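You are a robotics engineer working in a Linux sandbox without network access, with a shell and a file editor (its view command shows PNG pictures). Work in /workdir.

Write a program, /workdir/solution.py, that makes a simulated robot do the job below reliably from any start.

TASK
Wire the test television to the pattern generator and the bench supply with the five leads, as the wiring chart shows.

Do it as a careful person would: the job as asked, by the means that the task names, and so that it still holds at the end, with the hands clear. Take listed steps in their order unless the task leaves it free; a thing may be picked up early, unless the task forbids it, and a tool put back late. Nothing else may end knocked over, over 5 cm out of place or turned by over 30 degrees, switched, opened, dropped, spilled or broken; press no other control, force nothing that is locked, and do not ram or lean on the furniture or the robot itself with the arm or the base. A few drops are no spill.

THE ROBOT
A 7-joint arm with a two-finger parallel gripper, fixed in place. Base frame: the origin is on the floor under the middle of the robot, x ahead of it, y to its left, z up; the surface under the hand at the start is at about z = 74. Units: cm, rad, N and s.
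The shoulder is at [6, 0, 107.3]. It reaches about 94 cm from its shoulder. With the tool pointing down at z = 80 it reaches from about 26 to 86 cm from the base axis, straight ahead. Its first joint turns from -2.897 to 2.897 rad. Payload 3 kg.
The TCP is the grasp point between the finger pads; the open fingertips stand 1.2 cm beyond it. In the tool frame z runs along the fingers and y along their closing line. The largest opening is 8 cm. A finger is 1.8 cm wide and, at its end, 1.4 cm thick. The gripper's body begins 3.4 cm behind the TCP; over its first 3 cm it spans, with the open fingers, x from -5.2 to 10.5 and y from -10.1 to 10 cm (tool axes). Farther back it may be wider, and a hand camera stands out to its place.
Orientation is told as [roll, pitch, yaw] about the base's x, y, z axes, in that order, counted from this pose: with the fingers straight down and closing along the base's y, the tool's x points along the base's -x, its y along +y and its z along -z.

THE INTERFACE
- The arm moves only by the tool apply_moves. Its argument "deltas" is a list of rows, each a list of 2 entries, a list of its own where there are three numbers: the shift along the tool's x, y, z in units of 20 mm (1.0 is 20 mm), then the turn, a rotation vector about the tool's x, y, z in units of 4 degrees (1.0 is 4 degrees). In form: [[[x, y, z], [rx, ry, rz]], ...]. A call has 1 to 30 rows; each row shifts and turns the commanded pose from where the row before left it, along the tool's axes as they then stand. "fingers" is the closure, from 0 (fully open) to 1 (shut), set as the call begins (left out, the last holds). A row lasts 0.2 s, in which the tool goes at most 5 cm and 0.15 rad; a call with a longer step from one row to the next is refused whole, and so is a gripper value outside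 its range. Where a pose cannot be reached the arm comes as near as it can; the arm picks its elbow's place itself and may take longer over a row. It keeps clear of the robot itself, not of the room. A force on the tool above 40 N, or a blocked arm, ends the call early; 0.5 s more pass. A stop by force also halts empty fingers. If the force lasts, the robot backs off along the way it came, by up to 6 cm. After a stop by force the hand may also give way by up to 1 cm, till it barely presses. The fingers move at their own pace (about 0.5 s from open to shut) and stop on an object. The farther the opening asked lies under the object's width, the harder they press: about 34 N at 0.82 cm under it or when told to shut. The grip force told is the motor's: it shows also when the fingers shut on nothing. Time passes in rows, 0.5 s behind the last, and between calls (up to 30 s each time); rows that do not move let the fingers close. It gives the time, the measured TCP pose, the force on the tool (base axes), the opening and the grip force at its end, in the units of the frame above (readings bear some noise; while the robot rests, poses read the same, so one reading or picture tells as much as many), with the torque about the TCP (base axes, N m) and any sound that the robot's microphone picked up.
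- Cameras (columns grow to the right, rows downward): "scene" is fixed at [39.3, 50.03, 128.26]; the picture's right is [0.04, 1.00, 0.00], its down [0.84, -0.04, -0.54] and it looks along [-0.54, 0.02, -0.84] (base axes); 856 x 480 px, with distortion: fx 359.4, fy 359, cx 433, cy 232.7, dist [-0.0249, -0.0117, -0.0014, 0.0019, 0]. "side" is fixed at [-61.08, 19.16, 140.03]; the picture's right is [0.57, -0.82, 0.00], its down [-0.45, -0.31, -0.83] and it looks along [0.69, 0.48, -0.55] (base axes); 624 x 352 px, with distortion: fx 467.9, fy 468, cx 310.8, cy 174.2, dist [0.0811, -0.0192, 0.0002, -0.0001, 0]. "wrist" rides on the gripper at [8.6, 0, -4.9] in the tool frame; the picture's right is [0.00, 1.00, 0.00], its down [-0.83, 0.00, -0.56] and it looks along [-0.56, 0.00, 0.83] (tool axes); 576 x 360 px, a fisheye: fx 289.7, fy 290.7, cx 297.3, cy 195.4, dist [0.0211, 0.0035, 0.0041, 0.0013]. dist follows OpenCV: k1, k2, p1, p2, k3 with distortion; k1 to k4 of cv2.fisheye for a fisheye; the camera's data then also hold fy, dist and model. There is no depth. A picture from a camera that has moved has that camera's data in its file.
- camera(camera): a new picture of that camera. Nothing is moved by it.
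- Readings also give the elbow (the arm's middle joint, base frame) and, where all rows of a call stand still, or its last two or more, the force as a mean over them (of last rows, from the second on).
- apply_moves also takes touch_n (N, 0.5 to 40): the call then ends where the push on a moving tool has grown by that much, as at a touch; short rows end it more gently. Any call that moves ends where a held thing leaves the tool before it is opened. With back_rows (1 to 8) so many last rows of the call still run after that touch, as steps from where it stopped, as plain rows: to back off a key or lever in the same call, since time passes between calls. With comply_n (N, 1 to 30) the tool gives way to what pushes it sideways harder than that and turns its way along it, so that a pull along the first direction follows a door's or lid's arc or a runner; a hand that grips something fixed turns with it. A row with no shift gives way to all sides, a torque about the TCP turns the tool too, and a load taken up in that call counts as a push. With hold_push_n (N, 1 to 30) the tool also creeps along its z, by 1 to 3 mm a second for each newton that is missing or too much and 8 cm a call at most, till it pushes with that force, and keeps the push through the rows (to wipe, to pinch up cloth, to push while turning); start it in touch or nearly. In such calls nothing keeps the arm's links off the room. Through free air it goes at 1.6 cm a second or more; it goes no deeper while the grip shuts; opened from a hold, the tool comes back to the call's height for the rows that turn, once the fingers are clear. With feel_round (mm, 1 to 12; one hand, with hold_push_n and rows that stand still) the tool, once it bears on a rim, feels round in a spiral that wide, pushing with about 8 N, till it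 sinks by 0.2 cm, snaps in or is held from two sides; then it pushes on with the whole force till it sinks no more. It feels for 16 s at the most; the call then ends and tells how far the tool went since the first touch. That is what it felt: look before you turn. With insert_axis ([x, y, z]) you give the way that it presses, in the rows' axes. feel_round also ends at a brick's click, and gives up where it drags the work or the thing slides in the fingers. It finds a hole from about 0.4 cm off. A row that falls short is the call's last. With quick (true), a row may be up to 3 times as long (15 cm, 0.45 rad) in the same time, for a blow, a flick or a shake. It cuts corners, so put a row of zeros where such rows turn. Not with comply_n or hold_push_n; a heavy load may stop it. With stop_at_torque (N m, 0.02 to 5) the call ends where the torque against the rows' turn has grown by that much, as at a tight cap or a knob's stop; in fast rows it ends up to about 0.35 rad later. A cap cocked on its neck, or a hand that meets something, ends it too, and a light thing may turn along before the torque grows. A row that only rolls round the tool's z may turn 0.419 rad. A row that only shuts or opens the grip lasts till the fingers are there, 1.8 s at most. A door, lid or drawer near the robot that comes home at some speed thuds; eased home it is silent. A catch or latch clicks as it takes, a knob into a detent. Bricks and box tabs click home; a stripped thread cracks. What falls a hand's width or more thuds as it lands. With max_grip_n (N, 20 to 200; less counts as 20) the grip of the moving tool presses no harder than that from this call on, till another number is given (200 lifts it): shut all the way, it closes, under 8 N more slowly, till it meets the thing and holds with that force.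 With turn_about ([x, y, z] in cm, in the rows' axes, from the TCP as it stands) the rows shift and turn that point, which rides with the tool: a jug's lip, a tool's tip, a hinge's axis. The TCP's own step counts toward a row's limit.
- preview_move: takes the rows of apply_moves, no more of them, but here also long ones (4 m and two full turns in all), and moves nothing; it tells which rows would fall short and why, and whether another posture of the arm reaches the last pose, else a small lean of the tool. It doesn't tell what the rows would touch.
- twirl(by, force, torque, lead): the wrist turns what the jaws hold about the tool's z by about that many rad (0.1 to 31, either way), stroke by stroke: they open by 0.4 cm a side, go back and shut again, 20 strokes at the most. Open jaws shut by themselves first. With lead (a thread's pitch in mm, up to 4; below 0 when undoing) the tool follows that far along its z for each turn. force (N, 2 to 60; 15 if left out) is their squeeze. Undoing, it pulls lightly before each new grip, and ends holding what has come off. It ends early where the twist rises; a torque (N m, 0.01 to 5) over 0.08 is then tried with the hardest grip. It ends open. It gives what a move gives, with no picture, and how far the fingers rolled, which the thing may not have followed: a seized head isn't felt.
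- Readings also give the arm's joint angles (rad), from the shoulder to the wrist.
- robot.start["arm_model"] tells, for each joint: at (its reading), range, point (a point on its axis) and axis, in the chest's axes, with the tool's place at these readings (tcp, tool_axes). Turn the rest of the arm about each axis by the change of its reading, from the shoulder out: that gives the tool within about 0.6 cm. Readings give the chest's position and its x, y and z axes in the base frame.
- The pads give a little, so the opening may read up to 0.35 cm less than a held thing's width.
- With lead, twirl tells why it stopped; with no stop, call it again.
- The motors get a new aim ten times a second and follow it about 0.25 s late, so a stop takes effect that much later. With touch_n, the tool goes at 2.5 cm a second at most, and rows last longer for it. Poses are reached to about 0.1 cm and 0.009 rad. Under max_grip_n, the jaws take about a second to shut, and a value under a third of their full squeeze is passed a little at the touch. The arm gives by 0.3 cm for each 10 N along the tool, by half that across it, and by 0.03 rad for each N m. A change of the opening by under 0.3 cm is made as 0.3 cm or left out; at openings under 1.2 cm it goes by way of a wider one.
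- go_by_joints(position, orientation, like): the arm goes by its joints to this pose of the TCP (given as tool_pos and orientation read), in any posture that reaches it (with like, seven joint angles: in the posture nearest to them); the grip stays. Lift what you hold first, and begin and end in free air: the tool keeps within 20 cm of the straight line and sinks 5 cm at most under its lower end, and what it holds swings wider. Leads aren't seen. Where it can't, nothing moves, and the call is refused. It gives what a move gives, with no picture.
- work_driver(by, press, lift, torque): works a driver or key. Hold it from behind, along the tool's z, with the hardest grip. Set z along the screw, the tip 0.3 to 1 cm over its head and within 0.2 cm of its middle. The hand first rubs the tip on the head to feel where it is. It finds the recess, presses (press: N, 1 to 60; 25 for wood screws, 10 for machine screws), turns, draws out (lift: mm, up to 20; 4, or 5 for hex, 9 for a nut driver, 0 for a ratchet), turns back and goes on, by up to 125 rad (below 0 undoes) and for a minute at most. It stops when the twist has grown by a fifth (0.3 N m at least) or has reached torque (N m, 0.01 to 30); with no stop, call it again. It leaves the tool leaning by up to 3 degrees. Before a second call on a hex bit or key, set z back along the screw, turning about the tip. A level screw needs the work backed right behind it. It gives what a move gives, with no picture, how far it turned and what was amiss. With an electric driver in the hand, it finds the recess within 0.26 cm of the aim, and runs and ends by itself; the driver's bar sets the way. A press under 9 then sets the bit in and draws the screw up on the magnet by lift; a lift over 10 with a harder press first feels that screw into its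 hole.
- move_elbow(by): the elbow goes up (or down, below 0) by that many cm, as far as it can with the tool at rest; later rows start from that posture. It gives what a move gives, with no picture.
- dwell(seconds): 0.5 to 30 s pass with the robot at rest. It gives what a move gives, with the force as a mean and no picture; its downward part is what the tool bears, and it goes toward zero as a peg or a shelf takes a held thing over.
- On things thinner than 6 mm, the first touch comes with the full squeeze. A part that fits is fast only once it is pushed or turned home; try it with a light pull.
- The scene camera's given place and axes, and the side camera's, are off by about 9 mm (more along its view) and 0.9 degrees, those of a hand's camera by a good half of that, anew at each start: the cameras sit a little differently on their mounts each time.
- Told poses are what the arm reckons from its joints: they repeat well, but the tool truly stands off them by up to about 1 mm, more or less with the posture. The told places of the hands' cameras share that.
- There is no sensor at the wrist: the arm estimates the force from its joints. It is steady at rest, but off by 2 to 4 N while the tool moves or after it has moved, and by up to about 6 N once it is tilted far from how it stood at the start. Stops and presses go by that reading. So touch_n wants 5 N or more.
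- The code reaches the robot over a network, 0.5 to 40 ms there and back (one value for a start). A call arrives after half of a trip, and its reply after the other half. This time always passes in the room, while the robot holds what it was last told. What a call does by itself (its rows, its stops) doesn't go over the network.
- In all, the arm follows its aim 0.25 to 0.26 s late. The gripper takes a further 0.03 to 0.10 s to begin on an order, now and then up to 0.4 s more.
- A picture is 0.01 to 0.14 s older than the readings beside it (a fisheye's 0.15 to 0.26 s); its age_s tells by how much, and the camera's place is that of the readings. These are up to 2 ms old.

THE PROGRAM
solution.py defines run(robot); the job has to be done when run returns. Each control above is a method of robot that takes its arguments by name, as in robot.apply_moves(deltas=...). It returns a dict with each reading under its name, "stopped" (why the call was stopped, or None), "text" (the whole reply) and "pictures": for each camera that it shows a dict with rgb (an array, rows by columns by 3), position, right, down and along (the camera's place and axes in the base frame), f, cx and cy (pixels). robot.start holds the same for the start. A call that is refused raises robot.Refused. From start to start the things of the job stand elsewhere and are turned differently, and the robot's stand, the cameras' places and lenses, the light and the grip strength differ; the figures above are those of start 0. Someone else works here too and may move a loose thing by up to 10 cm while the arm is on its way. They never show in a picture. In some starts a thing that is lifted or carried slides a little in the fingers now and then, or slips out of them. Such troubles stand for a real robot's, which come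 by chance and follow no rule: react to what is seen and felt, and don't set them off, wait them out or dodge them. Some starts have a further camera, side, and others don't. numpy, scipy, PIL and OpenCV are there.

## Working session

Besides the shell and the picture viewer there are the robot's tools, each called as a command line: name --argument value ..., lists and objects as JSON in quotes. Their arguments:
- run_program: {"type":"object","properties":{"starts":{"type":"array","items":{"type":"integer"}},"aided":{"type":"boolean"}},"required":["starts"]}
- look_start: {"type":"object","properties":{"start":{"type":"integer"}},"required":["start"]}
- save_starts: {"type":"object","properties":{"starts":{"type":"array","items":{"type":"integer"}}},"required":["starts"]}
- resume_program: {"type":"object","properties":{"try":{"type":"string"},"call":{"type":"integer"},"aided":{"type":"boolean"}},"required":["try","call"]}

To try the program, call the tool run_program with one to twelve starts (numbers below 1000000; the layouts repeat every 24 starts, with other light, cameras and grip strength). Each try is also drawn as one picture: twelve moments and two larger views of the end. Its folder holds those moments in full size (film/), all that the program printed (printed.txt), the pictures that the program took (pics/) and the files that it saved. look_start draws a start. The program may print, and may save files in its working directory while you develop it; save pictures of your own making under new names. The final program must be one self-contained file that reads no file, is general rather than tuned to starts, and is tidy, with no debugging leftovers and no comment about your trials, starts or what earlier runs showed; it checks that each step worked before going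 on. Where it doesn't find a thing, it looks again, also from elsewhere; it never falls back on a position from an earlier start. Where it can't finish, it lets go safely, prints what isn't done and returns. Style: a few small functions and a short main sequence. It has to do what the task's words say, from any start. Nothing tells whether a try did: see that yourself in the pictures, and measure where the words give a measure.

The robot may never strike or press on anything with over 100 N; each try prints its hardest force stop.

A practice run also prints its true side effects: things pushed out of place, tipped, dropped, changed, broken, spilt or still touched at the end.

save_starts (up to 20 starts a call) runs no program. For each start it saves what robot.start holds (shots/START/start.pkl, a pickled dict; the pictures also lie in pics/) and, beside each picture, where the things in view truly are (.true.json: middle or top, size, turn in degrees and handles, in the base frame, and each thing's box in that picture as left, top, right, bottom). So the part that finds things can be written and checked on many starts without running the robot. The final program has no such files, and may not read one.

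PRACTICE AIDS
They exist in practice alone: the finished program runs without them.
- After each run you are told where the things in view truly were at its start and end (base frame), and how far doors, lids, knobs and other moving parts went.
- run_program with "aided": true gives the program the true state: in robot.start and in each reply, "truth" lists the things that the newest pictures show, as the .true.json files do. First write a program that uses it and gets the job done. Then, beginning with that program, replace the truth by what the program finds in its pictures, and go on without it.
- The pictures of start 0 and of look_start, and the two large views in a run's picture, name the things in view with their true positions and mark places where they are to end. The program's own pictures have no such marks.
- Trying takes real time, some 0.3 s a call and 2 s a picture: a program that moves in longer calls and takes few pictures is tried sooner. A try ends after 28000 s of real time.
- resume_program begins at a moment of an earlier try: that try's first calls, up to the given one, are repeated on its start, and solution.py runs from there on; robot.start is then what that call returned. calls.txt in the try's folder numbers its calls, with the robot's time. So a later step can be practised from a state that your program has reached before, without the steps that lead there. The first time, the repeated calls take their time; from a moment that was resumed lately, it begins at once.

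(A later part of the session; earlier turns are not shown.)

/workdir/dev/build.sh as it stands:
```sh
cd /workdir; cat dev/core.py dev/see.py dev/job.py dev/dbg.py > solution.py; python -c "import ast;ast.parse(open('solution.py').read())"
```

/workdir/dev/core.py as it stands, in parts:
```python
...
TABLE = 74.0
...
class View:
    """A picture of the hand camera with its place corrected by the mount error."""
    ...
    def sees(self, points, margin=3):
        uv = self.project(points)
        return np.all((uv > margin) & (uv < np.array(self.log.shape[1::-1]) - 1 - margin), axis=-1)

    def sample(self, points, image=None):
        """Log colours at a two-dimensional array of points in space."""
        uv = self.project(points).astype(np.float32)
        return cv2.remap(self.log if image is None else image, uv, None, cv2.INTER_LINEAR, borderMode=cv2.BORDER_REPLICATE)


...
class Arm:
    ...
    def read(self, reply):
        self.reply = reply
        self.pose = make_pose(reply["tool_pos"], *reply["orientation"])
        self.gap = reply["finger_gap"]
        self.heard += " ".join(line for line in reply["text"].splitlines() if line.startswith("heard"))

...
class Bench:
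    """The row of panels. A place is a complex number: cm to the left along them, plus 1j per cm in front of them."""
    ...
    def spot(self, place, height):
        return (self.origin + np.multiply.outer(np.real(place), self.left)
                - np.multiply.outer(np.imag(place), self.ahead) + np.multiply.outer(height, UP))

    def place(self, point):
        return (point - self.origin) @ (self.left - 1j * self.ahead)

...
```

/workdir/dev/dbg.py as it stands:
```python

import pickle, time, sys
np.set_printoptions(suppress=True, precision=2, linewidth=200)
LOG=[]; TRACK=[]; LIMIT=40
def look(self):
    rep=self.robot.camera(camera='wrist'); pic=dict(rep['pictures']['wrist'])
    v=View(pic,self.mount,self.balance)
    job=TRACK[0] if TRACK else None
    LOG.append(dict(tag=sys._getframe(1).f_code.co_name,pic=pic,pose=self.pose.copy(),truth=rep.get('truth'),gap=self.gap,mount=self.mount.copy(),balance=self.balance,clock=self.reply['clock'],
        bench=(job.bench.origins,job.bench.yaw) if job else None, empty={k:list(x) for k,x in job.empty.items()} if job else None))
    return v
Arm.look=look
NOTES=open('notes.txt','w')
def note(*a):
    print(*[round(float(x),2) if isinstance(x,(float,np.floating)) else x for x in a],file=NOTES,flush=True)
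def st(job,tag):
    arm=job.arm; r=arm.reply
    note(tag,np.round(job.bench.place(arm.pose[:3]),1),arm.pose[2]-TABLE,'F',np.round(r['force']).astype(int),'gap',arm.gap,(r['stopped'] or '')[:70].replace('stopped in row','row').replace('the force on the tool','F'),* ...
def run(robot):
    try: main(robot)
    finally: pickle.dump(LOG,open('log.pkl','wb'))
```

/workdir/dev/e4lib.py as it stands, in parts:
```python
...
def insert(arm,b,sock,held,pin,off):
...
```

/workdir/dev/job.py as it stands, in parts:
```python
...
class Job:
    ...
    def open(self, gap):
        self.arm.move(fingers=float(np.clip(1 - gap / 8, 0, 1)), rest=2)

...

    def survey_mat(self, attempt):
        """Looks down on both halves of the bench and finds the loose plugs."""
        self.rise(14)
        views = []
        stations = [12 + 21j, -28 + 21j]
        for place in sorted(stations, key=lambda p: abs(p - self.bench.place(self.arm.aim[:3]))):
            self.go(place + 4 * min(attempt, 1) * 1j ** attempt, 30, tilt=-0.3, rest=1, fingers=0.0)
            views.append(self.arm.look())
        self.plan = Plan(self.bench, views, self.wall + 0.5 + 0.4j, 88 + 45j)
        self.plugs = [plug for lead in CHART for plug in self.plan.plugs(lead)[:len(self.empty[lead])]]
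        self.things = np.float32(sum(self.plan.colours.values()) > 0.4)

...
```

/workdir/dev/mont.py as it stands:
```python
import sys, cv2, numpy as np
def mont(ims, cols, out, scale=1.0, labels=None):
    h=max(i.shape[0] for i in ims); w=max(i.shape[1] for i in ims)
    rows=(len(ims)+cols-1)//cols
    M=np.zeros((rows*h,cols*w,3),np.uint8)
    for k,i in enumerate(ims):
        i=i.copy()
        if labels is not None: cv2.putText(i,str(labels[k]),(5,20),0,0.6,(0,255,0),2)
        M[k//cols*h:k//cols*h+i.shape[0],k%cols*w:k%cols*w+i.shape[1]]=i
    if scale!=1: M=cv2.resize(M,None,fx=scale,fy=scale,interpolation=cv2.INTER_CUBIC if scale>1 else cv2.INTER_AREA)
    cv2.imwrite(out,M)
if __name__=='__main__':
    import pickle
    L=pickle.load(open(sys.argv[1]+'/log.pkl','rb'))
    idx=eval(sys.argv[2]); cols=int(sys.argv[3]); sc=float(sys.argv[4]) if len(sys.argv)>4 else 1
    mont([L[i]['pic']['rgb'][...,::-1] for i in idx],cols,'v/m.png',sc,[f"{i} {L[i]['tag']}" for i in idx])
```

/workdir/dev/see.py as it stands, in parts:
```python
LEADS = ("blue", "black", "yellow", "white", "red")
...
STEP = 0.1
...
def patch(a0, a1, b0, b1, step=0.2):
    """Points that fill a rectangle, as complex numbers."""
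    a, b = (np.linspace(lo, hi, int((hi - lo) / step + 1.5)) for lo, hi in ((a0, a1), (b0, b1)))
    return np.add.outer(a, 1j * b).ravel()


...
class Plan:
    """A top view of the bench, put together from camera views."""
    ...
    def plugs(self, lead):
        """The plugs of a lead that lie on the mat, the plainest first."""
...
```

```bash
cd /workdir; grep -v "options\|close\|target\|shut\|carried\| pre\| down" runs/008_start5/notes.txt | cut -c1-170 | head -110
```

```text
calib 46 0.17 [0.62 0.79 1.06] [ 0.   -0.08  0.05  0.02]
t 29.3 blu(-33,12)0.99 blu(18,13)0.99 bla(-31,7)0.96 bla(20,4)0.95 yel(27,24)0.99 yel(-24,22)0.99 whi(10,9)0.96 whi(-40,1)0.92 red(19,16)0.99 red(-32,19)0.99
11 LAY_FREE white (10.2+9.3j) grip (-0.4+1.8j) 1.68 0.0 5.8
t 61.2 blu(18,13)0.99 blu(-33,13)0.99 bla(-31,7)0.96 bla(20,4)0.95 yel(27,24)0.99 yel(-24,22)0.99 whi(-39,1)0.94 whi(-8,30)0.89 red(19,16)0.99 red(-32,19)0.99
14 LAY_FREE blue (-32.5+12.5j) grip (-0.4-0j) 1.68 0.0 2.2
t 91.8 blu(19,13)0.99 blu(-21,30)0.99 bla(-31,7)0.96 bla(20,4)0.95 yel(27,24)0.99 yel(-24,22)0.99 whi(-39,1)0.95 whi(-8,30)0.88 red(19,16)0.99 red(-32,19)0.99
17 RAKE black (-30.7+7.2j) grip (-4.6+1.1j) 1.5 0.35 0
  raked (-26.3+8.5j) 1.78 F [ 1 -1  0] gap 0.0 
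t 111.9 blu(19,13)0.99 blu(-21,30)0.99 bla(-31,9)0.97 bla(20,4)0.96 yel(27,24)0.99 yel(-24,22)0.99 whi(-39,1)0.91 whi(-8,30)0.89 red(-32,19)0.99 red(19,16)0.99
19 LAY_FREE black (-30.6+9.2j) grip (-0.4-1.8j) 1.68 0.0 6.6
t 150.8 blu(19,13)0.99 blu(-21,30)0.99 bla(-0,27)0.91 bla(19,5)0.83 yel(-24,22)0.99 yel(27,24)0.99 whi(-39,1)0.94 whi(-8,30)0.89 red(19,16)0.99 red(-32,19)0.99
22 LAY_FREE black (19+5.1j) grip (-7.3-0j) 1.51 0.26 1.4
t 180.8 blu(-21,30)0.99 blu(19,13)0.98 bla(-0,26)0.76 bla(30,1)0.69 yel(-24,22)0.99 yel(27,24)0.99 whi(-39,1)0.95 whi(-8,30)0.86 red(19,16)0.99 red(-32,19)0.99
24 RAKE white (-39.3+1.2j) grip (-12.9+1.2j) 1.5 0.35 0
  raked (-26.5+13.1j) 1.49 F [ 0  0 -1] gap 0.0 
t 201.2 blu(-21,30)0.99 blu(19,13)0.99 bla(-0,26)0.84 bla(30,2)0.61 yel(-24,22)0.99 yel(27,24)0.99 whi(-37,6)0.95 whi(-8,30)0.89 red(19,16)0.99 red(-32,19)0.99
26 LAY_FREE white (-36.7+6.2j) grip (-4.3-0j) 1.3 0.0 1.4
t 235.8 blu(19,13)0.99 blu(-21,30)0.99 bla(23,29)0.86 bla(-0,26)0.83 yel(-24,22)0.99 yel(27,24)0.99 whi(-33,26)0.97 whi(-8,30)0.87 red(-32,19)0.99 red(19,16)0.99
28 PLUG_IN red (-31.6+18.9j) grip (-0.4-0j) 1.52 0.26 2.2
  touch (-30.6+3j) 5.33 F [-1 -1 -2] gap 1.15 row 8: F changed by as much as was aske
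  feel (-30.6+1.7j) 5.37 F [-2  0 -1] gap 1.15 row 5: it sank and bears again, or is held from two sides;  heard: snap
  short (0.07-0.3j) -0.07
t 271.1 blu(19,13)0.99 blu(-21,30)0.99 bla(-0,26)0.82 bla(22,28)0.68 yel(27,24)0.99 yel(-24,22)0.99 whi(-33,24)0.95 whi(-8,30)0.89 red(12,17)0.99
32 PLUG_IN red (11.7+16.7j) grip (-0.4+0j) 1.52 0.26 2.2
  touch (-3.7+2.5j) 5.23 F [ 1  0 -1] gap 1.18 row 9: F changed by as much as was aske
  feel (-3.6+1.6j) 5.28 F [-2  1 -1] gap 1.18 row 5: it sank and bears again, or is held from two sides;  heard: snap
  short (0.05-0.26j) -0.07
t 306.6 blu(-21,30)0.99 blu(19,13)0.99 bla(-0,26)0.80 bla(23,29)0.62 yel(-24,22)0.99 yel(27,24)0.99 whi(-33,24)0.97 whi(-8,30)0.88
36 PLUG_IN blue (18.9+12.9j) grip (-0.4-0j) 1.52 0.26 2.2
  touch (18.6+2.4j) 5.27 F [-2 -1  0] gap 1.18 row 8: F changed by as much as was aske
  feel (18.6+2.2j) 5.37 F [-5 -3 -2] gap 1.18 
  short (-0+0.26j) -0.01
t 367.4 blu(10,32)0.99 blu(-20,29)0.99 bla(-0,26)0.73 bla(21,28)0.64 yel(27,24)0.99 yel(-24,22)0.99 whi(-33,24)0.96 whi(-8,30)0.88
40 PLUG_IN yellow (-23.7+22.5j) grip (-0.4+0j) 1.52 0.26 2.2
  touch (-23.3+3j) 5.61 F [-2  0  1] gap 1.18 row 6: F changed by as much as was aske
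  feel (-23.2+1.6j) 5.31 F [-4 -1  0] gap 1.18 row 5: it sank and bears again, or is held from two sides;  heard: snap
  short (0.09-0.32j) -0.23
t 403.7 blu(13,31)0.99 blu(-22,28)0.99 bla(22,28)0.79 bla(-0,26)0.77 yel(17,23)0.99 whi(-33,24)0.97 whi(-8,30)0.87
44 PLUG_IN black (21.8+28.3j) grip (-0.4+0j) 1.52 0.26 3.0
  touch (11.2+3.7j) 5.29 F [-2  0  0] gap 2.0 row 3: F changed by as much as was aske
  feel (11.2+3.6j) 5.36 F [-7  0 -3] gap 2.0 
  short (0.09+1.69j) -0.09
t 463.7 blu(15,34)0.99 blu(-23,27)0.99 bla(-0,26)0.93 bla(30,2)0.72 yel(17,23)0.99 whi(-33,24)0.98 whi(-8,30)0.81
48 PLUG_IN yellow (16.8+23.4j) grip (-0.4+0j) 1.52 0.26 2.2
  touch (3.9+2.9j) 5.2 F [ 0  1 -2] gap 1.18 row 7: F changed by as much as was aske
  feel (3.8+1.6j) 5.26 F [-2 -1 -1] gap 1.18 row 5: it sank and bears again, or is held from two sides;  heard: snap
  short (0.05-0.27j) -0.1
t 498.9 blu(15,34)0.99 blu(-23,27)0.99 bla(0,26)0.92 whi(-33,24)0.97 whi(-8,31)0.82
52 PLUG_IN blue (15+34.4j) grip (-0.4-0j) 1.52 0.26 2.2
  touch (18.5+2.8j) 5.22 F [-1  0  0] gap 1.18 row 6: F changed by as much as was aske
  feel (18.6+1.9j) 5.11 F [-4  0  1] gap 1.18 row 5: it sank and bears again, or is held from two sides;  heard: snap
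  short (0.01-0.11j) -0.25
t 535.0 blu(-22,26)0.99 bla(4,20)0.87 bla(30,2)0.62 whi(-33,24)0.97 whi(-8,31)0.66
56 PLUG_IN blue (-22.3+25.9j) grip (-0.4-0j) 1.52 0.26 2.2
  touch (-12.2+2.7j) 5.27 F [ 0  1 -2] gap 1.15 row 5: F changed by as much as was aske
  feel (-12.2+1.7j) 5.3 F [-2  0 -1] gap 1.15 row 5: it sank and bears again, or is held from two sides;  heard: snap
  short (0.05-0.11j) -0.12
t 570.5 bla(4,18)0.86 whi(-34,24)0.98 whi(-7,29)0.91
60 PLUG_IN white (-34+23.9j) grip (0.2+0j) 1.52 0.26 2.2
  touch (-26.9+2.2j) 5.26 F [ 0 -1  0] gap 1.18 row 7: F changed by as much as was aske
  feel (-26.9+1.2j) 5.28 F [-4 -2  0] gap 1.18 row 5: it sank and bears again, or is held from two sides; 
  short (0.07-0.13j) -0.13
t 618.9 bla(4,18)0.85 bla(30,2)0.65 whi(-31,26)0.97 whi(-6,29)0.95
64 PLUG_IN white (-31+25.7j) grip (-0.4+0j) 1.52 0.26 2.2
  touch (-27+2.8j) 5.24 F [1 0 1] gap 1.18 row 8: F changed by as much as was aske
  feel (-26.9+1.5j) 5.24 F [-2  0 -1] gap 1.18 row 5: it sank and bears again, or is held from two sides;  heard: snap
  short (0.06-0.45j) -0.1
t 654.8 bla(4,18)0.85 bla(30,2)0.64 whi(-7,28)0.83
68 LAY_FREE white (-6.8+28.5j) grip (-0.4+0j) 1.68 0.0 2.2
t 678.5 bla(4,18)0.85 bla(30,2)0.64 whi(-1,30)0.95
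71 PLUG_IN white (-1.1+29.7j) grip (-0.4-0j) 1.52 0.26 2.2
  touch (0.1+3.1j) 5.28 F [-1 -1 -2] gap 1.18 row 6: F changed by as much as was aske
  feel 2.2j 5.37 F [-2 -2 -2] gap 1.18 row 5: it sank and bears again, or is held from two sides; 
  short (0.04+0.28j) 0.04
t 729.7 bla(4,18)0.88 whi(-3,29)0.95
75 LAY_FREE black (4.3+18.4j) grip (0.2-0j) 1.68 0.0 3.0
t 764.9 bla(30,2)0.60 whi(-3,30)0.95
78 PLUG_IN white (-2.5+30.3j) grip (-0.4+0j) 1.52 0.26 2.2
  touch (0.1+3.3j) 5.27 F [-2 -1 -1] gap 1.18 row 5: F changed by as much as was aske
  feel 1.9j 5.41 F [-5 -1  0] gap 1.18 row 5: it sank and bears again, or is held from two sides;  heard: snap
  short (0.03-0.06j) -0.0
t 801.6 
t 807.8 
t 814.2 bla(-10,18)0.82 bla(36,2)0.80
86 LAY_FREE black (-10.2+18.4j) grip (-0.4+0j) 1.68 0.0 3.0
t 826.6 bla(-10,18)0.83 bla(37,1)0.68
89 LAY_FREE black (-10.1+18.5j) grip (-0.4-0j) 1.68 0.0 3.0
t 839.2 bla(-10,18)0.81 bla(37,2)0.78
92 LAY_FREE black (-10+18.4j) grip (-0.4-0j) 1.68 0.0 3.0
t 851.5 bla(-10,18)0.82 bla(36,2)0.78
95 LAY_FREE black (-10+18.4j) grip (-0.9-0j) 1.68 0.0 3.0
t 863.7 bla(36,2)0.83 bla(-10,18)0.81
98 LAY_FREE black (-10+18.4j) grip (-0.9-0j) 1.68 0.0 3.0
t 875.7 bla(36,2)0.82 bla(-10,18)0.81
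101 LAY_FREE black (-10+18.4j) grip (-0.4-0j) 1.68 0.0 3.0
t 887.9 bla(37,2)0.82 bla(-10,18)0.80
104 LAY_FREE black (-10+18.4j) grip (-0.4+0j) 1.68 0.0 3.0
t 900.1 bla(36,2)0.83 bla(-10,18)0.77
107 LAY_FREE black (-9.9+18.3j) grip (-0.9+0j) 1.68 0.0 3.0
t 912.5 bla(36,2)0.80 bla(-10,18)0.77
110 LAY_FREE black (-9.9+18.3j) grip (-0.4-0j) 1.68 0.0 3.0
t 924.8 bla(36,2)0.83 bla(-10,18)0.80
113 LAY_FREE black (-9.8+18.4j) grip (-0.4+0j) 1.68 0.0 3.0
t 936.8 bla(-10,18)0.80
116 LAY_FREE black (-10+18.4j) grip (-0.4-0j) 1.68 0.0 3.0
t 948.6 bla(-10,18)0.81
119 LAY_FREE black (-10+18.4j) grip (-0.4+0j) 1.68 0.0 3.0
t 960.4 bla(-10,18)0.82 bla(37,2)0.80
122 LAY_FREE black (-10+18.4j) grip (-0.4+0j) 1.68 0.0 3.0
t 972.9 bla(-10,18)0.81 bla(37,2)0.78
```

```bash
cd /workdir && cat > dev/lib.py <<'EOF'
import pickle,sys,json,time; sys.path.insert(0,'dev')
exec(open('dev/core.py').read()+open('dev/see.py').read()+open('dev/job.py').read())
from mont import mont
np.set_printoptions(precision=2,suppress=True,linewidth=200)
def note(*a): pass
COL=dict(blue=(255,80,0),black=(0,200,0),yellow=(0,255,255),white=(255,255,255),red=(0,0,255))
def paint(M): return np.clip(sum(M[k][...,None]*np.float32(COL[k]) for k in M),0,255).astype(np.uint8)
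def draw(plan,plugs,im=None):
    im=paint(plan.colours) if im is None else im; px=lambda z:(int(((z-plan.corner)/STEP).real),int(((z-plan.corner)/STEP).imag))
    for p in plugs:
        cv2.arrowedLine(im,px(p.place),px(p.place+3.5*p.way),(255,0,255),1)
        for c in p.cord: cv2.circle(im,px(c),1,(255,0,255),-1)
        cv2.putText(im,'%.2f'%p.score,px(p.place-1.3j),0,0.45,(255,200,255),1)
    return im
import glob
def load(r):
    return pickle.load(open((glob.glob('runs/'+r+'*') or [r])[0]+'/log.pkl','rb')) if not r.startswith('runs') else pickle.load(open(r+'/log.pkl','rb'))
def view(e): return View(e['pic'],e['mount'],e['balance'])
def bench_of(e): return Bench(*e['bench'])
def top(b,views,plan,gain=1.3):
    pts=b.spot(plan.places,0.6); out=np.zeros(pts.shape,np.uint8); best=np.full(pts.shape[:2],1e9)
    for v in views:
        dist=np.where(v.sees(pts),np.linalg.norm(pts-v.eye,axis=-1),1e9); m=dist<best; best[m]=dist[m]
        out[m]=np.clip(v.sample(pts,v.picture['rgb'])[...,::-1]*gain,0,255).astype(np.uint8)[m]
    return out
def over(L,i):
    "the overview whose second picture is entry i"
    b=bench_of(L[i]); vs=[view(L[i-1]),view(L[i])]
    return b,vs,Plan(b,vs,-48.5+0.4j,88+45j)
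def truth(e,b):
    return [(t['name'].split()[0],b.place(np.array(t['centre'])),t['centre'][2]-TABLE,np.exp(1j*(np.radians(t['yaw'])-b.yaw)),t['tilt']) for t in e['truth'] if t['name'].endswith('plug')]
EOF
cat > dev/ov.py <<'EOF'
exec(open('dev/lib.py').read())
ims=[]
for arg in sys.argv[2:]:
    r,idx=arg.split(':'); L=pickle.load(open(f'runs/{r}/log.pkl','rb'))
    for i in eval(idx+','):
        b,vs,plan=over(L,i-1); P=[p for l in LEADS for p in plan.plugs(l)]
        if 'r' in sys.argv[1]: ims.append(top(b,vs,plan))
        if 'b' in sys.argv[1]: ims.append(draw(plan,P,top(b,vs,plan)))
        if 'm' in sys.argv[1]: ims.append(draw(plan,P))
mont(ims,2,'v/m.png',0.8)
EOF
python dev/ov.py rm 008_start5:24,48,86
```

```text
(no output)
```

View /workdir/v/m.png

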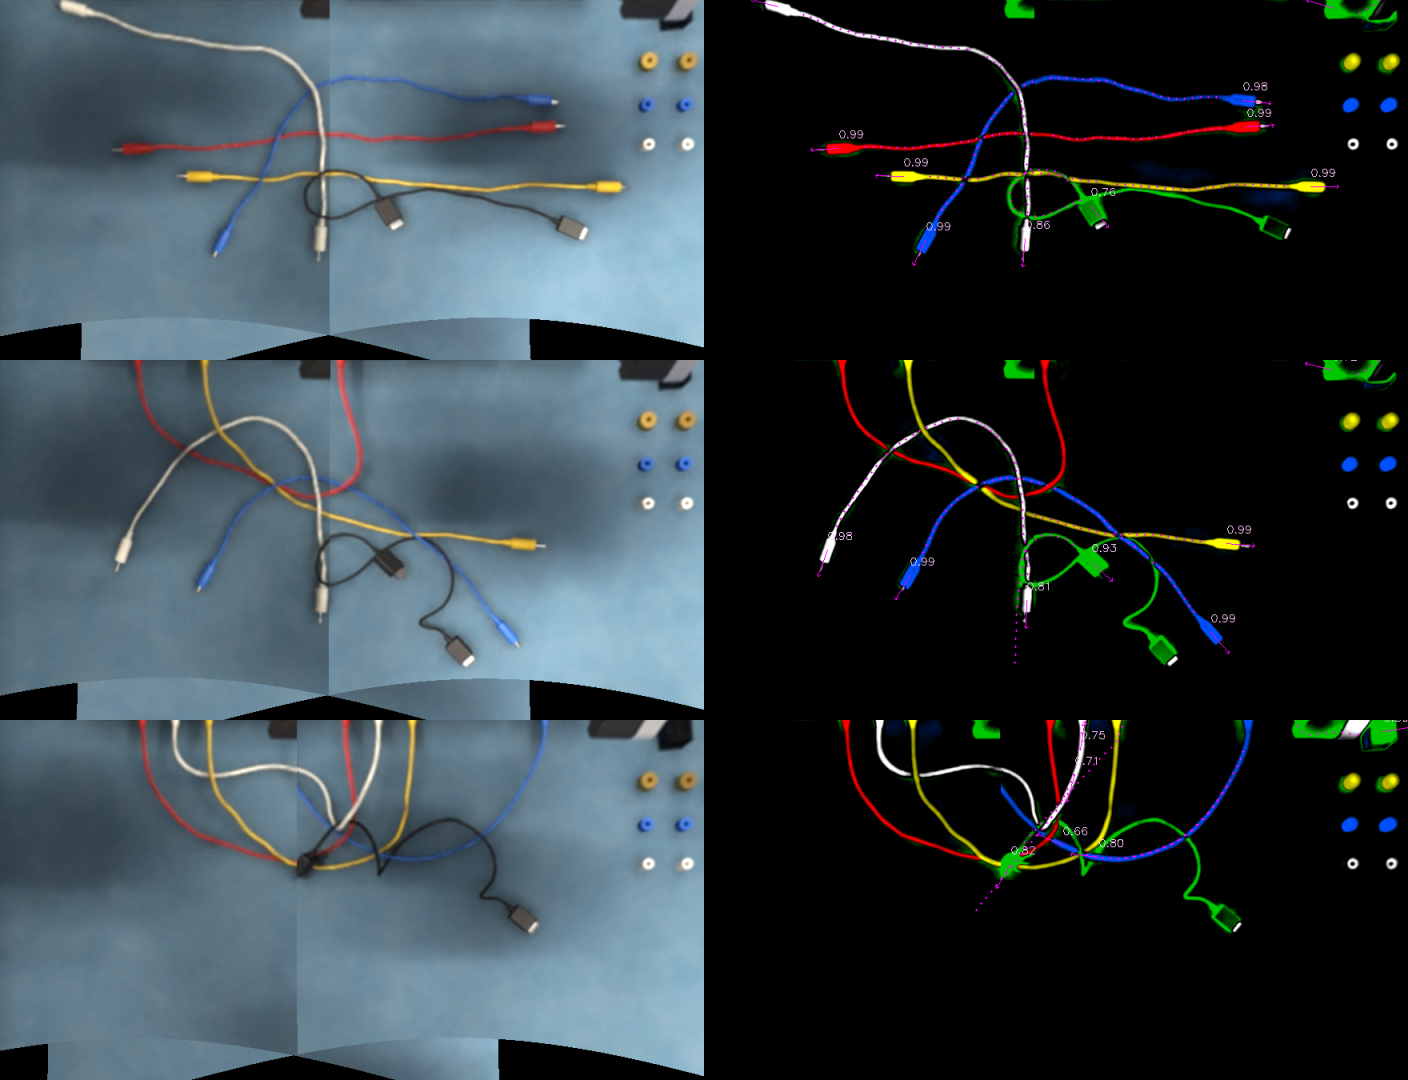

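```bash
cd /workdir && cat > dev/brief.sh <<'EOF'
# one line per step
awk '/^[0-9]+ [A-Z_]+ /{printf "\n%s %s %s %s %s|", $1, substr($2,1,4), $3, $4, $6} /  close/{printf " c%s", $4} /  down/{printf " z%s", $3} /  shut/{for(i=1;i<=NF;i++) if($i=="gap") printf " g%s", $(i+1)} /  carried/{if($0~/row|left/) printf " CARRYSTOP"} /snap/{printf " SNAP"} /  short/{printf " %s", $2} /above 40|over 40/{printf " F40"} END{print ""}' $1/notes.txt
EOF
sh dev/brief.sh runs/008_start15 | cut -c1-120; grep -h "row" runs/008_start*/notes.txt | sed 's/.*row [0-9]*//' | sort | uniq -c
```

```text
11 LAY_ white (17.9+9.7j) (-0.4+1.2j)| c0.79 z1.7 g1.15
14 RAKE white (-35.3+9.3j) (-5.5+1j)| z1.58
16 LAY_ white (-35.4+11.1j) (-0.4-0j)| c0.96 z1.65 g1.15
19 RAKE black (17.1+5.1j) (-4.3-1.1j)| z1.5
21 LAY_ black (17.1+10.2j) (-0.4+0.6j)| c0.69
24 RAKE black (17.1+10.1j) (-4.4-1.1j)| z1.5
26 RAKE black (-33.3+5.6j) (-4.3+1.2j)| z1.53
28 LAY_ black (-33.3+10j) (-0.9-1.2j)| c0.95 z1.61 g2.03
31 PLUG red (14.7+16.7j) (-0.4-0j)| c0.99 z1.48 g1.15 SNAP (0.08-0.23j)
35 LAY_ black (14.8+9.2j) (-0.4+1.8j)| c0.88 z1.74 g2.03
38 RAKE blue (2.1+8.4j) (-10.8-1j)| z1.76
40 RAKE blue (2.2+8.4j) (-10.7-0.5j)| z1.39
42 RAKE blue (2.3+8.4j) (-10.8-1.3j)| z1.41
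44 LAY_ blue (2.2+8.4j) (-9.3-0.2j)| z1.45 g0.0
46 RAKE blue (2.6+8j) (-10.6-0.9j)| z1.38
48 PLUG blue (-27.9+12.9j) (-0.4+0j)| c0.96 z1.55 g1.15 SNAP (0.13-0.13j)
52 PLUG red (-35+19.5j) (-0.4-0j)| c0.98 z1.51 g1.15 (1.33+1.21j)
56 PLUG yellow (-28.3+22.5j) (-0.4-0j)| c0.99 z1.54 g1.15 SNAP (0.06-0.21j)
60 LAY_ white (-6.9+34.9j) (-0.4-0j)| c0.86 z1.64 g1.15
63 LAY_ red (-25.9+38.4j) (-0.4+0j)| c0.98 z2.39
66 PLUG yellow (14.1+26.8j) (-0.4+0j)| c0.99 z1.4 g1.15 SNAP (0.08-0.18j)
70 RAKE blue (3.4+7.8j) (-11.6-1.7j)| z1.41
72 PLUG white (-1+32.9j) (-0.9-0j)| c0.9 z1.48 g1.19 SNAP (0.04-0.2j)
76 LAY_ black (-17.1+12.1j) (0.2+0j)| c0.87 z1.61 g2.31
79 RAKE white (-1.1+3.9j) (-8-3j)| z2.16
81 LAY_ black (-7.5+29.1j) (-0.9-0j)| c0.75 z1.55 g1.99
84 RAKE white (-1+4.2j) (-7.9-3.2j)| z2.29
86 PLUG black (-1.2+29.2j) (-0.4+0j)| c0.87 z1.44 g2.03 (0.1+0.82j)
90 PLUG black (-1.8+28.4j) (-0.4+0j)| c0.64
93 LAY_ red (-24.9+38.9j) (-8.1+1.4j)| z1.3 g0.24
95 RAKE blue (6.7+5.5j) (-10.1+13.5j)| z2.03
97 RAKE blue (6.8+5.5j) (-14.5+5.4j)| z1.52
99 RAKE blue (6.8+5.5j) (-10.8+12.9j)| z1.92
101 RAKE white (-1+3.9j) (-9.8-3.8j)| z2.13
103 PLUG red (-33.5+29j) (-0.4+0j)| c0.86 z1.55 g1.23 (-0.01+0.62j)
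107 PLUG red (-34+31.6j) (-0.4+0j)| c0.91 z1.56 g1.19 (-0.13+0.69j)
111 LAY_ black (-20.8+36.2j) (-0.4-0j)| c0.83 z1.7 g1.26
114 PLUG black (-25.4+30.4j) (-0.4+0j)| c0.94 z1.49 g1.26
117 LAY_ white (-27.4+40.1j) (-0.4+0j)| c0.95 z1.71 g1.15
120 LAY_ white (-20.5+39j) (-0.4+0j)| c0.97 z1.64 g1.15
     47 : F changed by as much as was aske
      3 : F passed its limit at 40 N (the 
      6 : it sank and bears again, or is held from two sides; 
     21 : it sank and bears again, or is held from two sides;  heard: snap
```

```bash
cd /workdir && cat > dev/t9.py <<'EOF'
exec(open('dev/lib.py').read())
S={'black':[],'white':[]}; crops=[]
for r in (5,15,22):
    L=pickle.load(open(f'runs/008_start{r}/log.pkl','rb'))
    for i,e in enumerate(L):
        if e['tag'] not in('survey_mat','hover'): continue
        b=bench_of(e); v=view(e)
        for lead,pl,h,w,tilt in truth(e,b):
            if lead in S and h<0.9 and pl.imag>4:
                z=pl+np.arange(-8,8,0.1)[None]+1j*np.arange(-4,8,0.1)[:,None]
                if not v.sees(b.spot(pl,.6),20) or abs(b.place(v.eye)-pl)>22: continue
                log=v.sample(b.spot(z,0.6)); rel=v.sample(b.spot(pl+w*patch(-.8,.8,-.4,.4)[None],1.2 if lead=='black' else .6))[0].mean(0)-np.median(log.reshape(-1,3),0)
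                S[lead].append([*rel,rel[0]-rel[2],e['tag']=='hover'])
for l in S:
    A=np.array(S[l])
    for k in (0,1): print(l,k,(A[:,4]==k).sum(),np.percentile(A[A[:,4]==k,:4],[0,5,50,95,100],axis=0).T.round(2).tolist())
EOF
python dev/t9.py
```

```text
black 0 119 [[-0.47, -0.4, -0.25, -0.01, 0.22], [-0.73, -0.66, -0.51, -0.26, -0.03], [-0.89, -0.81, -0.67, -0.43, -0.24], [0.35, 0.37, 0.42, 0.44, 0.56]]
black 1 39 [[-0.63, -0.59, -0.27, 0.0, 0.01], [-0.9, -0.85, -0.52, -0.23, -0.22], [-1.03, -0.99, -0.69, -0.41, -0.4], [0.31, 0.37, 0.42, 0.44, 0.46]]
white 0 146 [[0.65, 0.73, 0.87, 0.95, 1.04], [0.1, 0.46, 0.6, 0.69, 0.79], [-0.12, 0.27, 0.41, 0.5, 0.58], [0.41, 0.43, 0.45, 0.47, 0.86]]
white 1 32 [[0.51, 0.53, 0.86, 1.01, 1.04], [-0.15, 0.26, 0.61, 0.75, 0.77], [-0.37, 0.07, 0.41, 0.53, 0.55], [0.4, 0.43, 0.47, 0.49, 0.98]]
```

```bash
cd /workdir && sed -i "s#mont(ims,2,'v/m.png',0.8)#mont(ims,*((2,'v/m.png',0.8) if len(ims)<7 else (3,'v/m.png',0.55)),labels=labs if len(labs)==len(ims) else None)#; s#^ims=\[\]#ims=[]; labs=[]#; s#        b,vs,plan=over#        labs.append(i); b,vs,plan=over#" dev/ov.py && python dev/ov.py r 008_start15:11,16,19,21,26,28,31,35,38,48,52,56,60,66,76
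```

```text
(no output)
```

View /workdir/v/m.png

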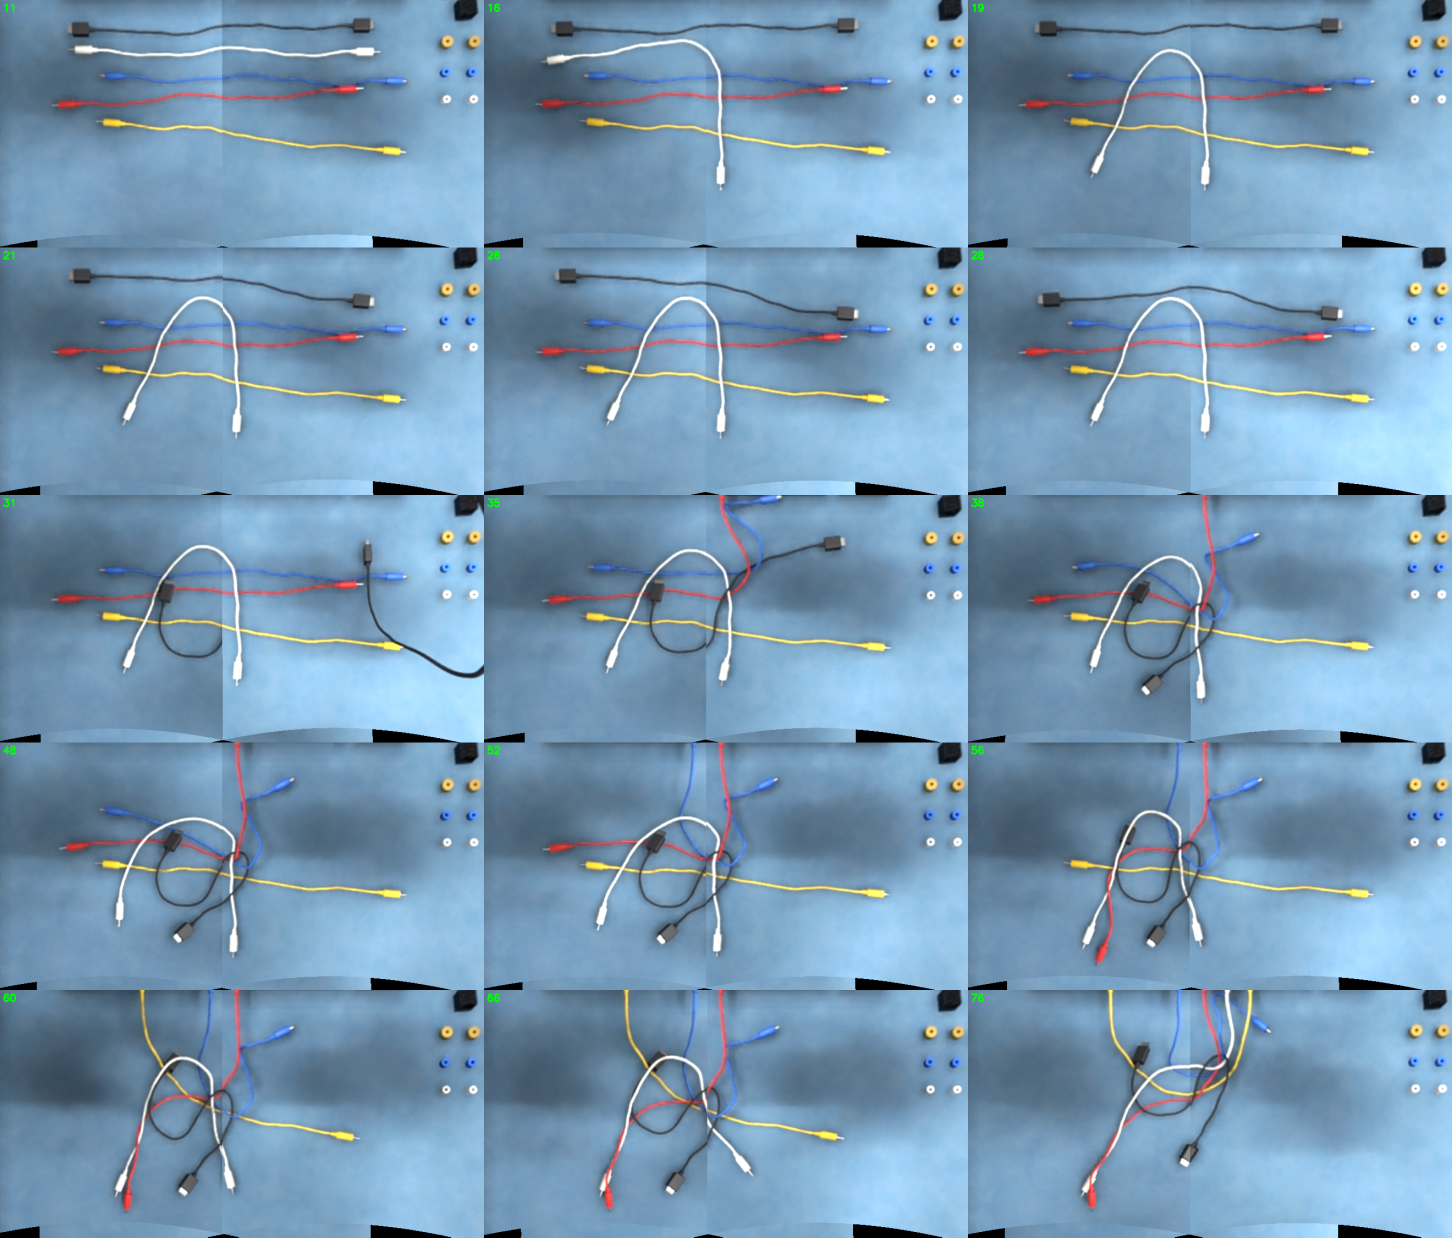

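```bash
cd /workdir && cat > dev/pre.py <<'EOF'
exec(open('dev/lib.py').read())
ims=[];labs=[]
for arg in sys.argv[1:]:
    r,idx=arg.split(':'); L=pickle.load(open(f'runs/{r}/log.pkl','rb'))
    for i in eval(idx+','):
        e=L[i]; ims.append(cv2.resize(np.uint8(np.clip(e['pic']['rgb'][130:360,200:400,::-1]*1.5,0,255)),None,fx=1.6,fy=1.6,interpolation=cv2.INTER_CUBIC)); labs.append(f"{r[-2:]}:{i}")
        if e['truth']:
            b=bench_of(e); p=b.place(e['pose'][:3]); t=min(truth(e,b),key=lambda t:abs(t[1]-p)+abs(t[2]-4.5))
            print(r,i,e['tag'],t[0],'rel',np.round(t[1]-p,2),'h',round(t[2],2),'dir',round(np.degrees(np.angle(t[3])),0),'tilt',t[4],'gap',e['gap'])
mont(ims,5,'v/m.png',1,labs)
EOF
python dev/pre.py 008_start15:32,53,87,104,108 008_start5:37,45,61,72,79
```

```text
008_start15 32 plug_in red rel (-0.03-0.25j) h 4.6 dir -90.0 tilt 90 gap 1.15
008_start15 53 plug_in red rel (0.07-0.4j) h 6.6 dir -91.0 tilt 90 gap 1.15
008_start15 87 plug_in black rel (0.04-0.58j) h 5.0 dir 91.0 tilt 102 gap 2.03
008_start15 104 plug_in red rel (0.13-0.2j) h 4.9 dir -79.0 tilt 70 gap 1.23
008_start15 108 plug_in red rel (0.17-0.43j) h 4.9 dir -104.0 tilt 71 gap 1.19
008_start5 37 plug_in blue rel (0.07-0.28j) h 4.6 dir -89.0 tilt 91 gap 1.15
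008_start5 45 plug_in black rel (0.02-1.37j) h 4.8 dir -90.0 tilt 107 gap 2.0
008_start5 61 plug_in white rel (0.04+0.25j) h 4.6 dir 91.0 tilt 91 gap 1.18
008_start5 72 plug_in white rel (0.06-0.55j) h 4.4 dir -94.0 tilt 88 gap 1.18
008_start5 79 plug_in white rel (-0.02-0.67j) h 4.5 dir -94.0 tilt 88 gap 1.18
```

View /workdir/v/m.png

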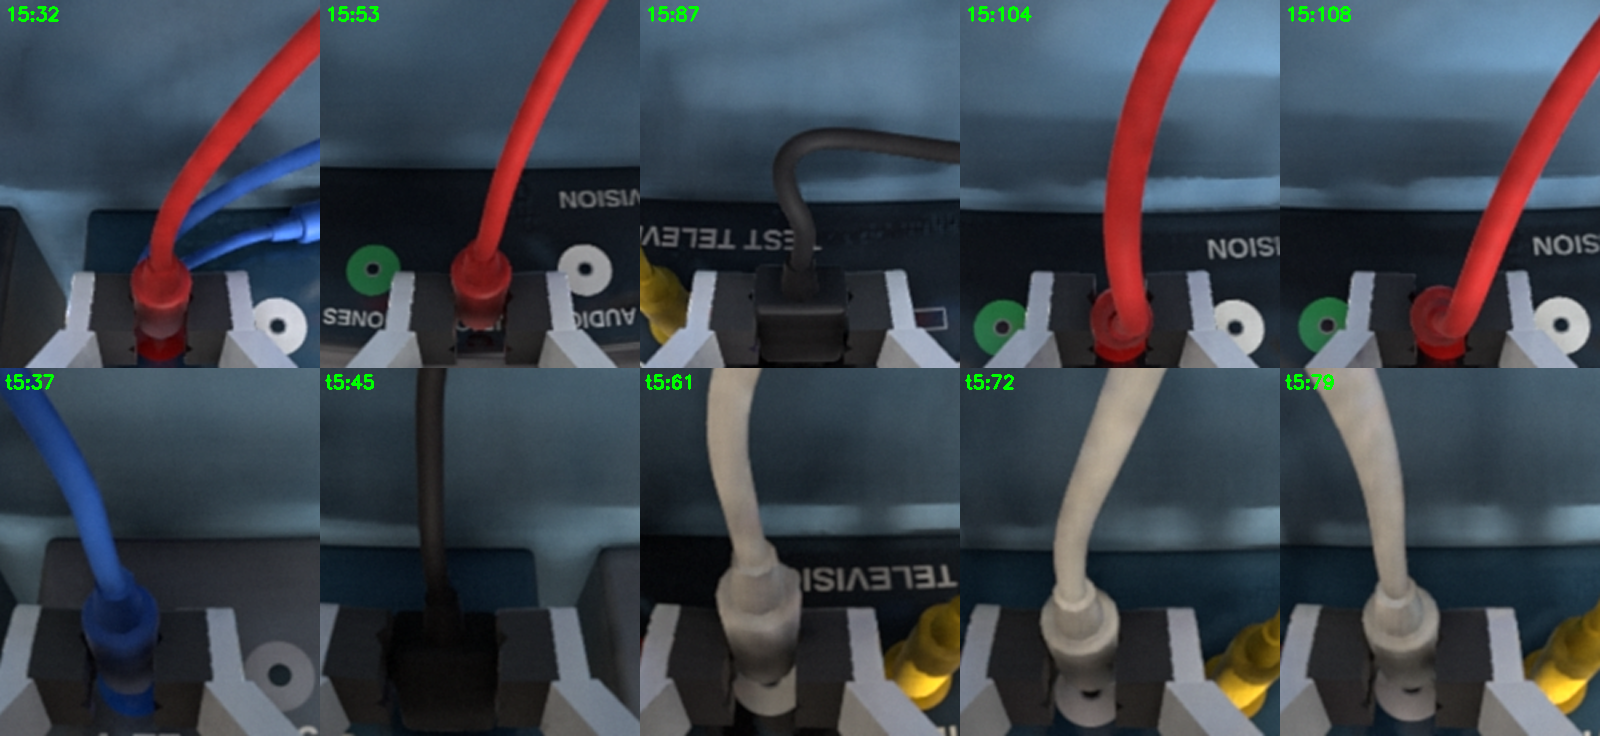

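```bash
cd /workdir
python - <<'EOF'
import pickle,numpy as np
for i in range(0,24,2):
    s=pickle.load(open(f'shots/{i}/start.pkl','rb')); p=s['pictures']['wrist']
    from scipy.spatial.transform import Rotation as R
    A=R.from_euler('xyz',s['orientation']).as_matrix()@np.diag([-1,1,-1.])
    print(i,p['rgb'].shape,round(p['f']),round(p['cy']),np.round((np.array(p['position'])-s['tool_pos'])@A,1),np.round(np.array(p['along'])@A,2),'up',round(np.degrees(p['cy']/p['fy'])))
EOF
```

```text
0 (360, 576, 3) 290 195 [ 8.6  0.1 -4.9] [-0.56 -0.    0.83] up 39
2 (360, 576, 3) 290 195 [ 8.6 -0.1 -4.9] [-0.56 -0.    0.83] up 39
4 (360, 576, 3) 290 195 [ 8.5  0.  -4.9] [-0.56  0.    0.83] up 39
6 (360, 576, 3) 290 195 [ 8.6 -0.  -4.9] [-0.56 -0.    0.83] up 39
8 (360, 576, 3) 290 195 [ 8.7 -0.  -4.9] [-0.56  0.    0.83] up 39
10 (360, 576, 3) 290 195 [ 8.5 -0.  -4.9] [-0.56 -0.    0.83] up 39
12 (360, 576, 3) 290 195 [ 8.6 -0.1 -5. ] [-0.56  0.    0.83] up 39
14 (360, 576, 3) 290 195 [ 8.6  0.  -4.9] [-0.56 -0.    0.83] up 39
16 (360, 576, 3) 290 195 [ 8.5 -0.  -5. ] [-0.56 -0.    0.83] up 39
18 (360, 576, 3) 290 195 [ 8.7  0.  -4.9] [-0.56 -0.    0.83] up 39
20 (360, 576, 3) 290 195 [ 8.6 -0.1 -4.9] [-0.56 -0.    0.83] up 39
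22 (360, 576, 3) 290 195 [ 8.6  0.  -4.9] [-0.56  0.    0.83] up 39
```

```bash
cd /workdir && python - <<'EOF'
import pickle,numpy as np
for r in (5,15,22):
    L=pickle.load(open(f'runs/008_start{r}/log.pkl','rb')); p=L[-1]['pic']; print(r,p['rgb'].shape,round(p['f']),round(p['cy']),L[-1]['mount'].round(2))
for i in range(1,24,2):
    p=pickle.load(open(f'shots/{i}/start.pkl','rb'))['pictures']['wrist']; print(i,p['rgb'].shape[0],round(p['f']),round(p['cy']),end='; ')
EOF
head -1 runs/008_start*/notes.txt
```

```text
5 (360, 576, 3) 290 195 [ 0.62  0.79  1.06  0.   -0.    0.  ]
15 (360, 576, 3) 290 195 [-0.1  -0.73 -1.01  0.   -0.    0.  ]
22 (360, 576, 3) 290 195 [ 0.09 -0.25 -0.09 -0.01  0.    0.  ]
1 360 290 195; 3 360 290 195; 5 360 290 195; 7 360 290 195; 9 360 290 195; 11 360 290 195; 13 360 290 195; 15 360 290 195; 17 360 290 195; 19 360 290 195; 21 360 290 195; 23 360 290 195; ==> runs/008_start15/notes.txt <==
calib 47 0.23 [-0.1  -0.73 -1.01] [ 0.05 -0.03  0.1  -0.16]

==> runs/008_start22/notes.txt <==
calib 44 0.18 [ 0.09 -0.25 -0.09] [-0.36  0.27  0.2   0.14]

==> runs/008_start5/notes.txt <==
calib 46 0.17 [0.62 0.79 1.06] [ 0.   -0.08  0.05  0.02]
```

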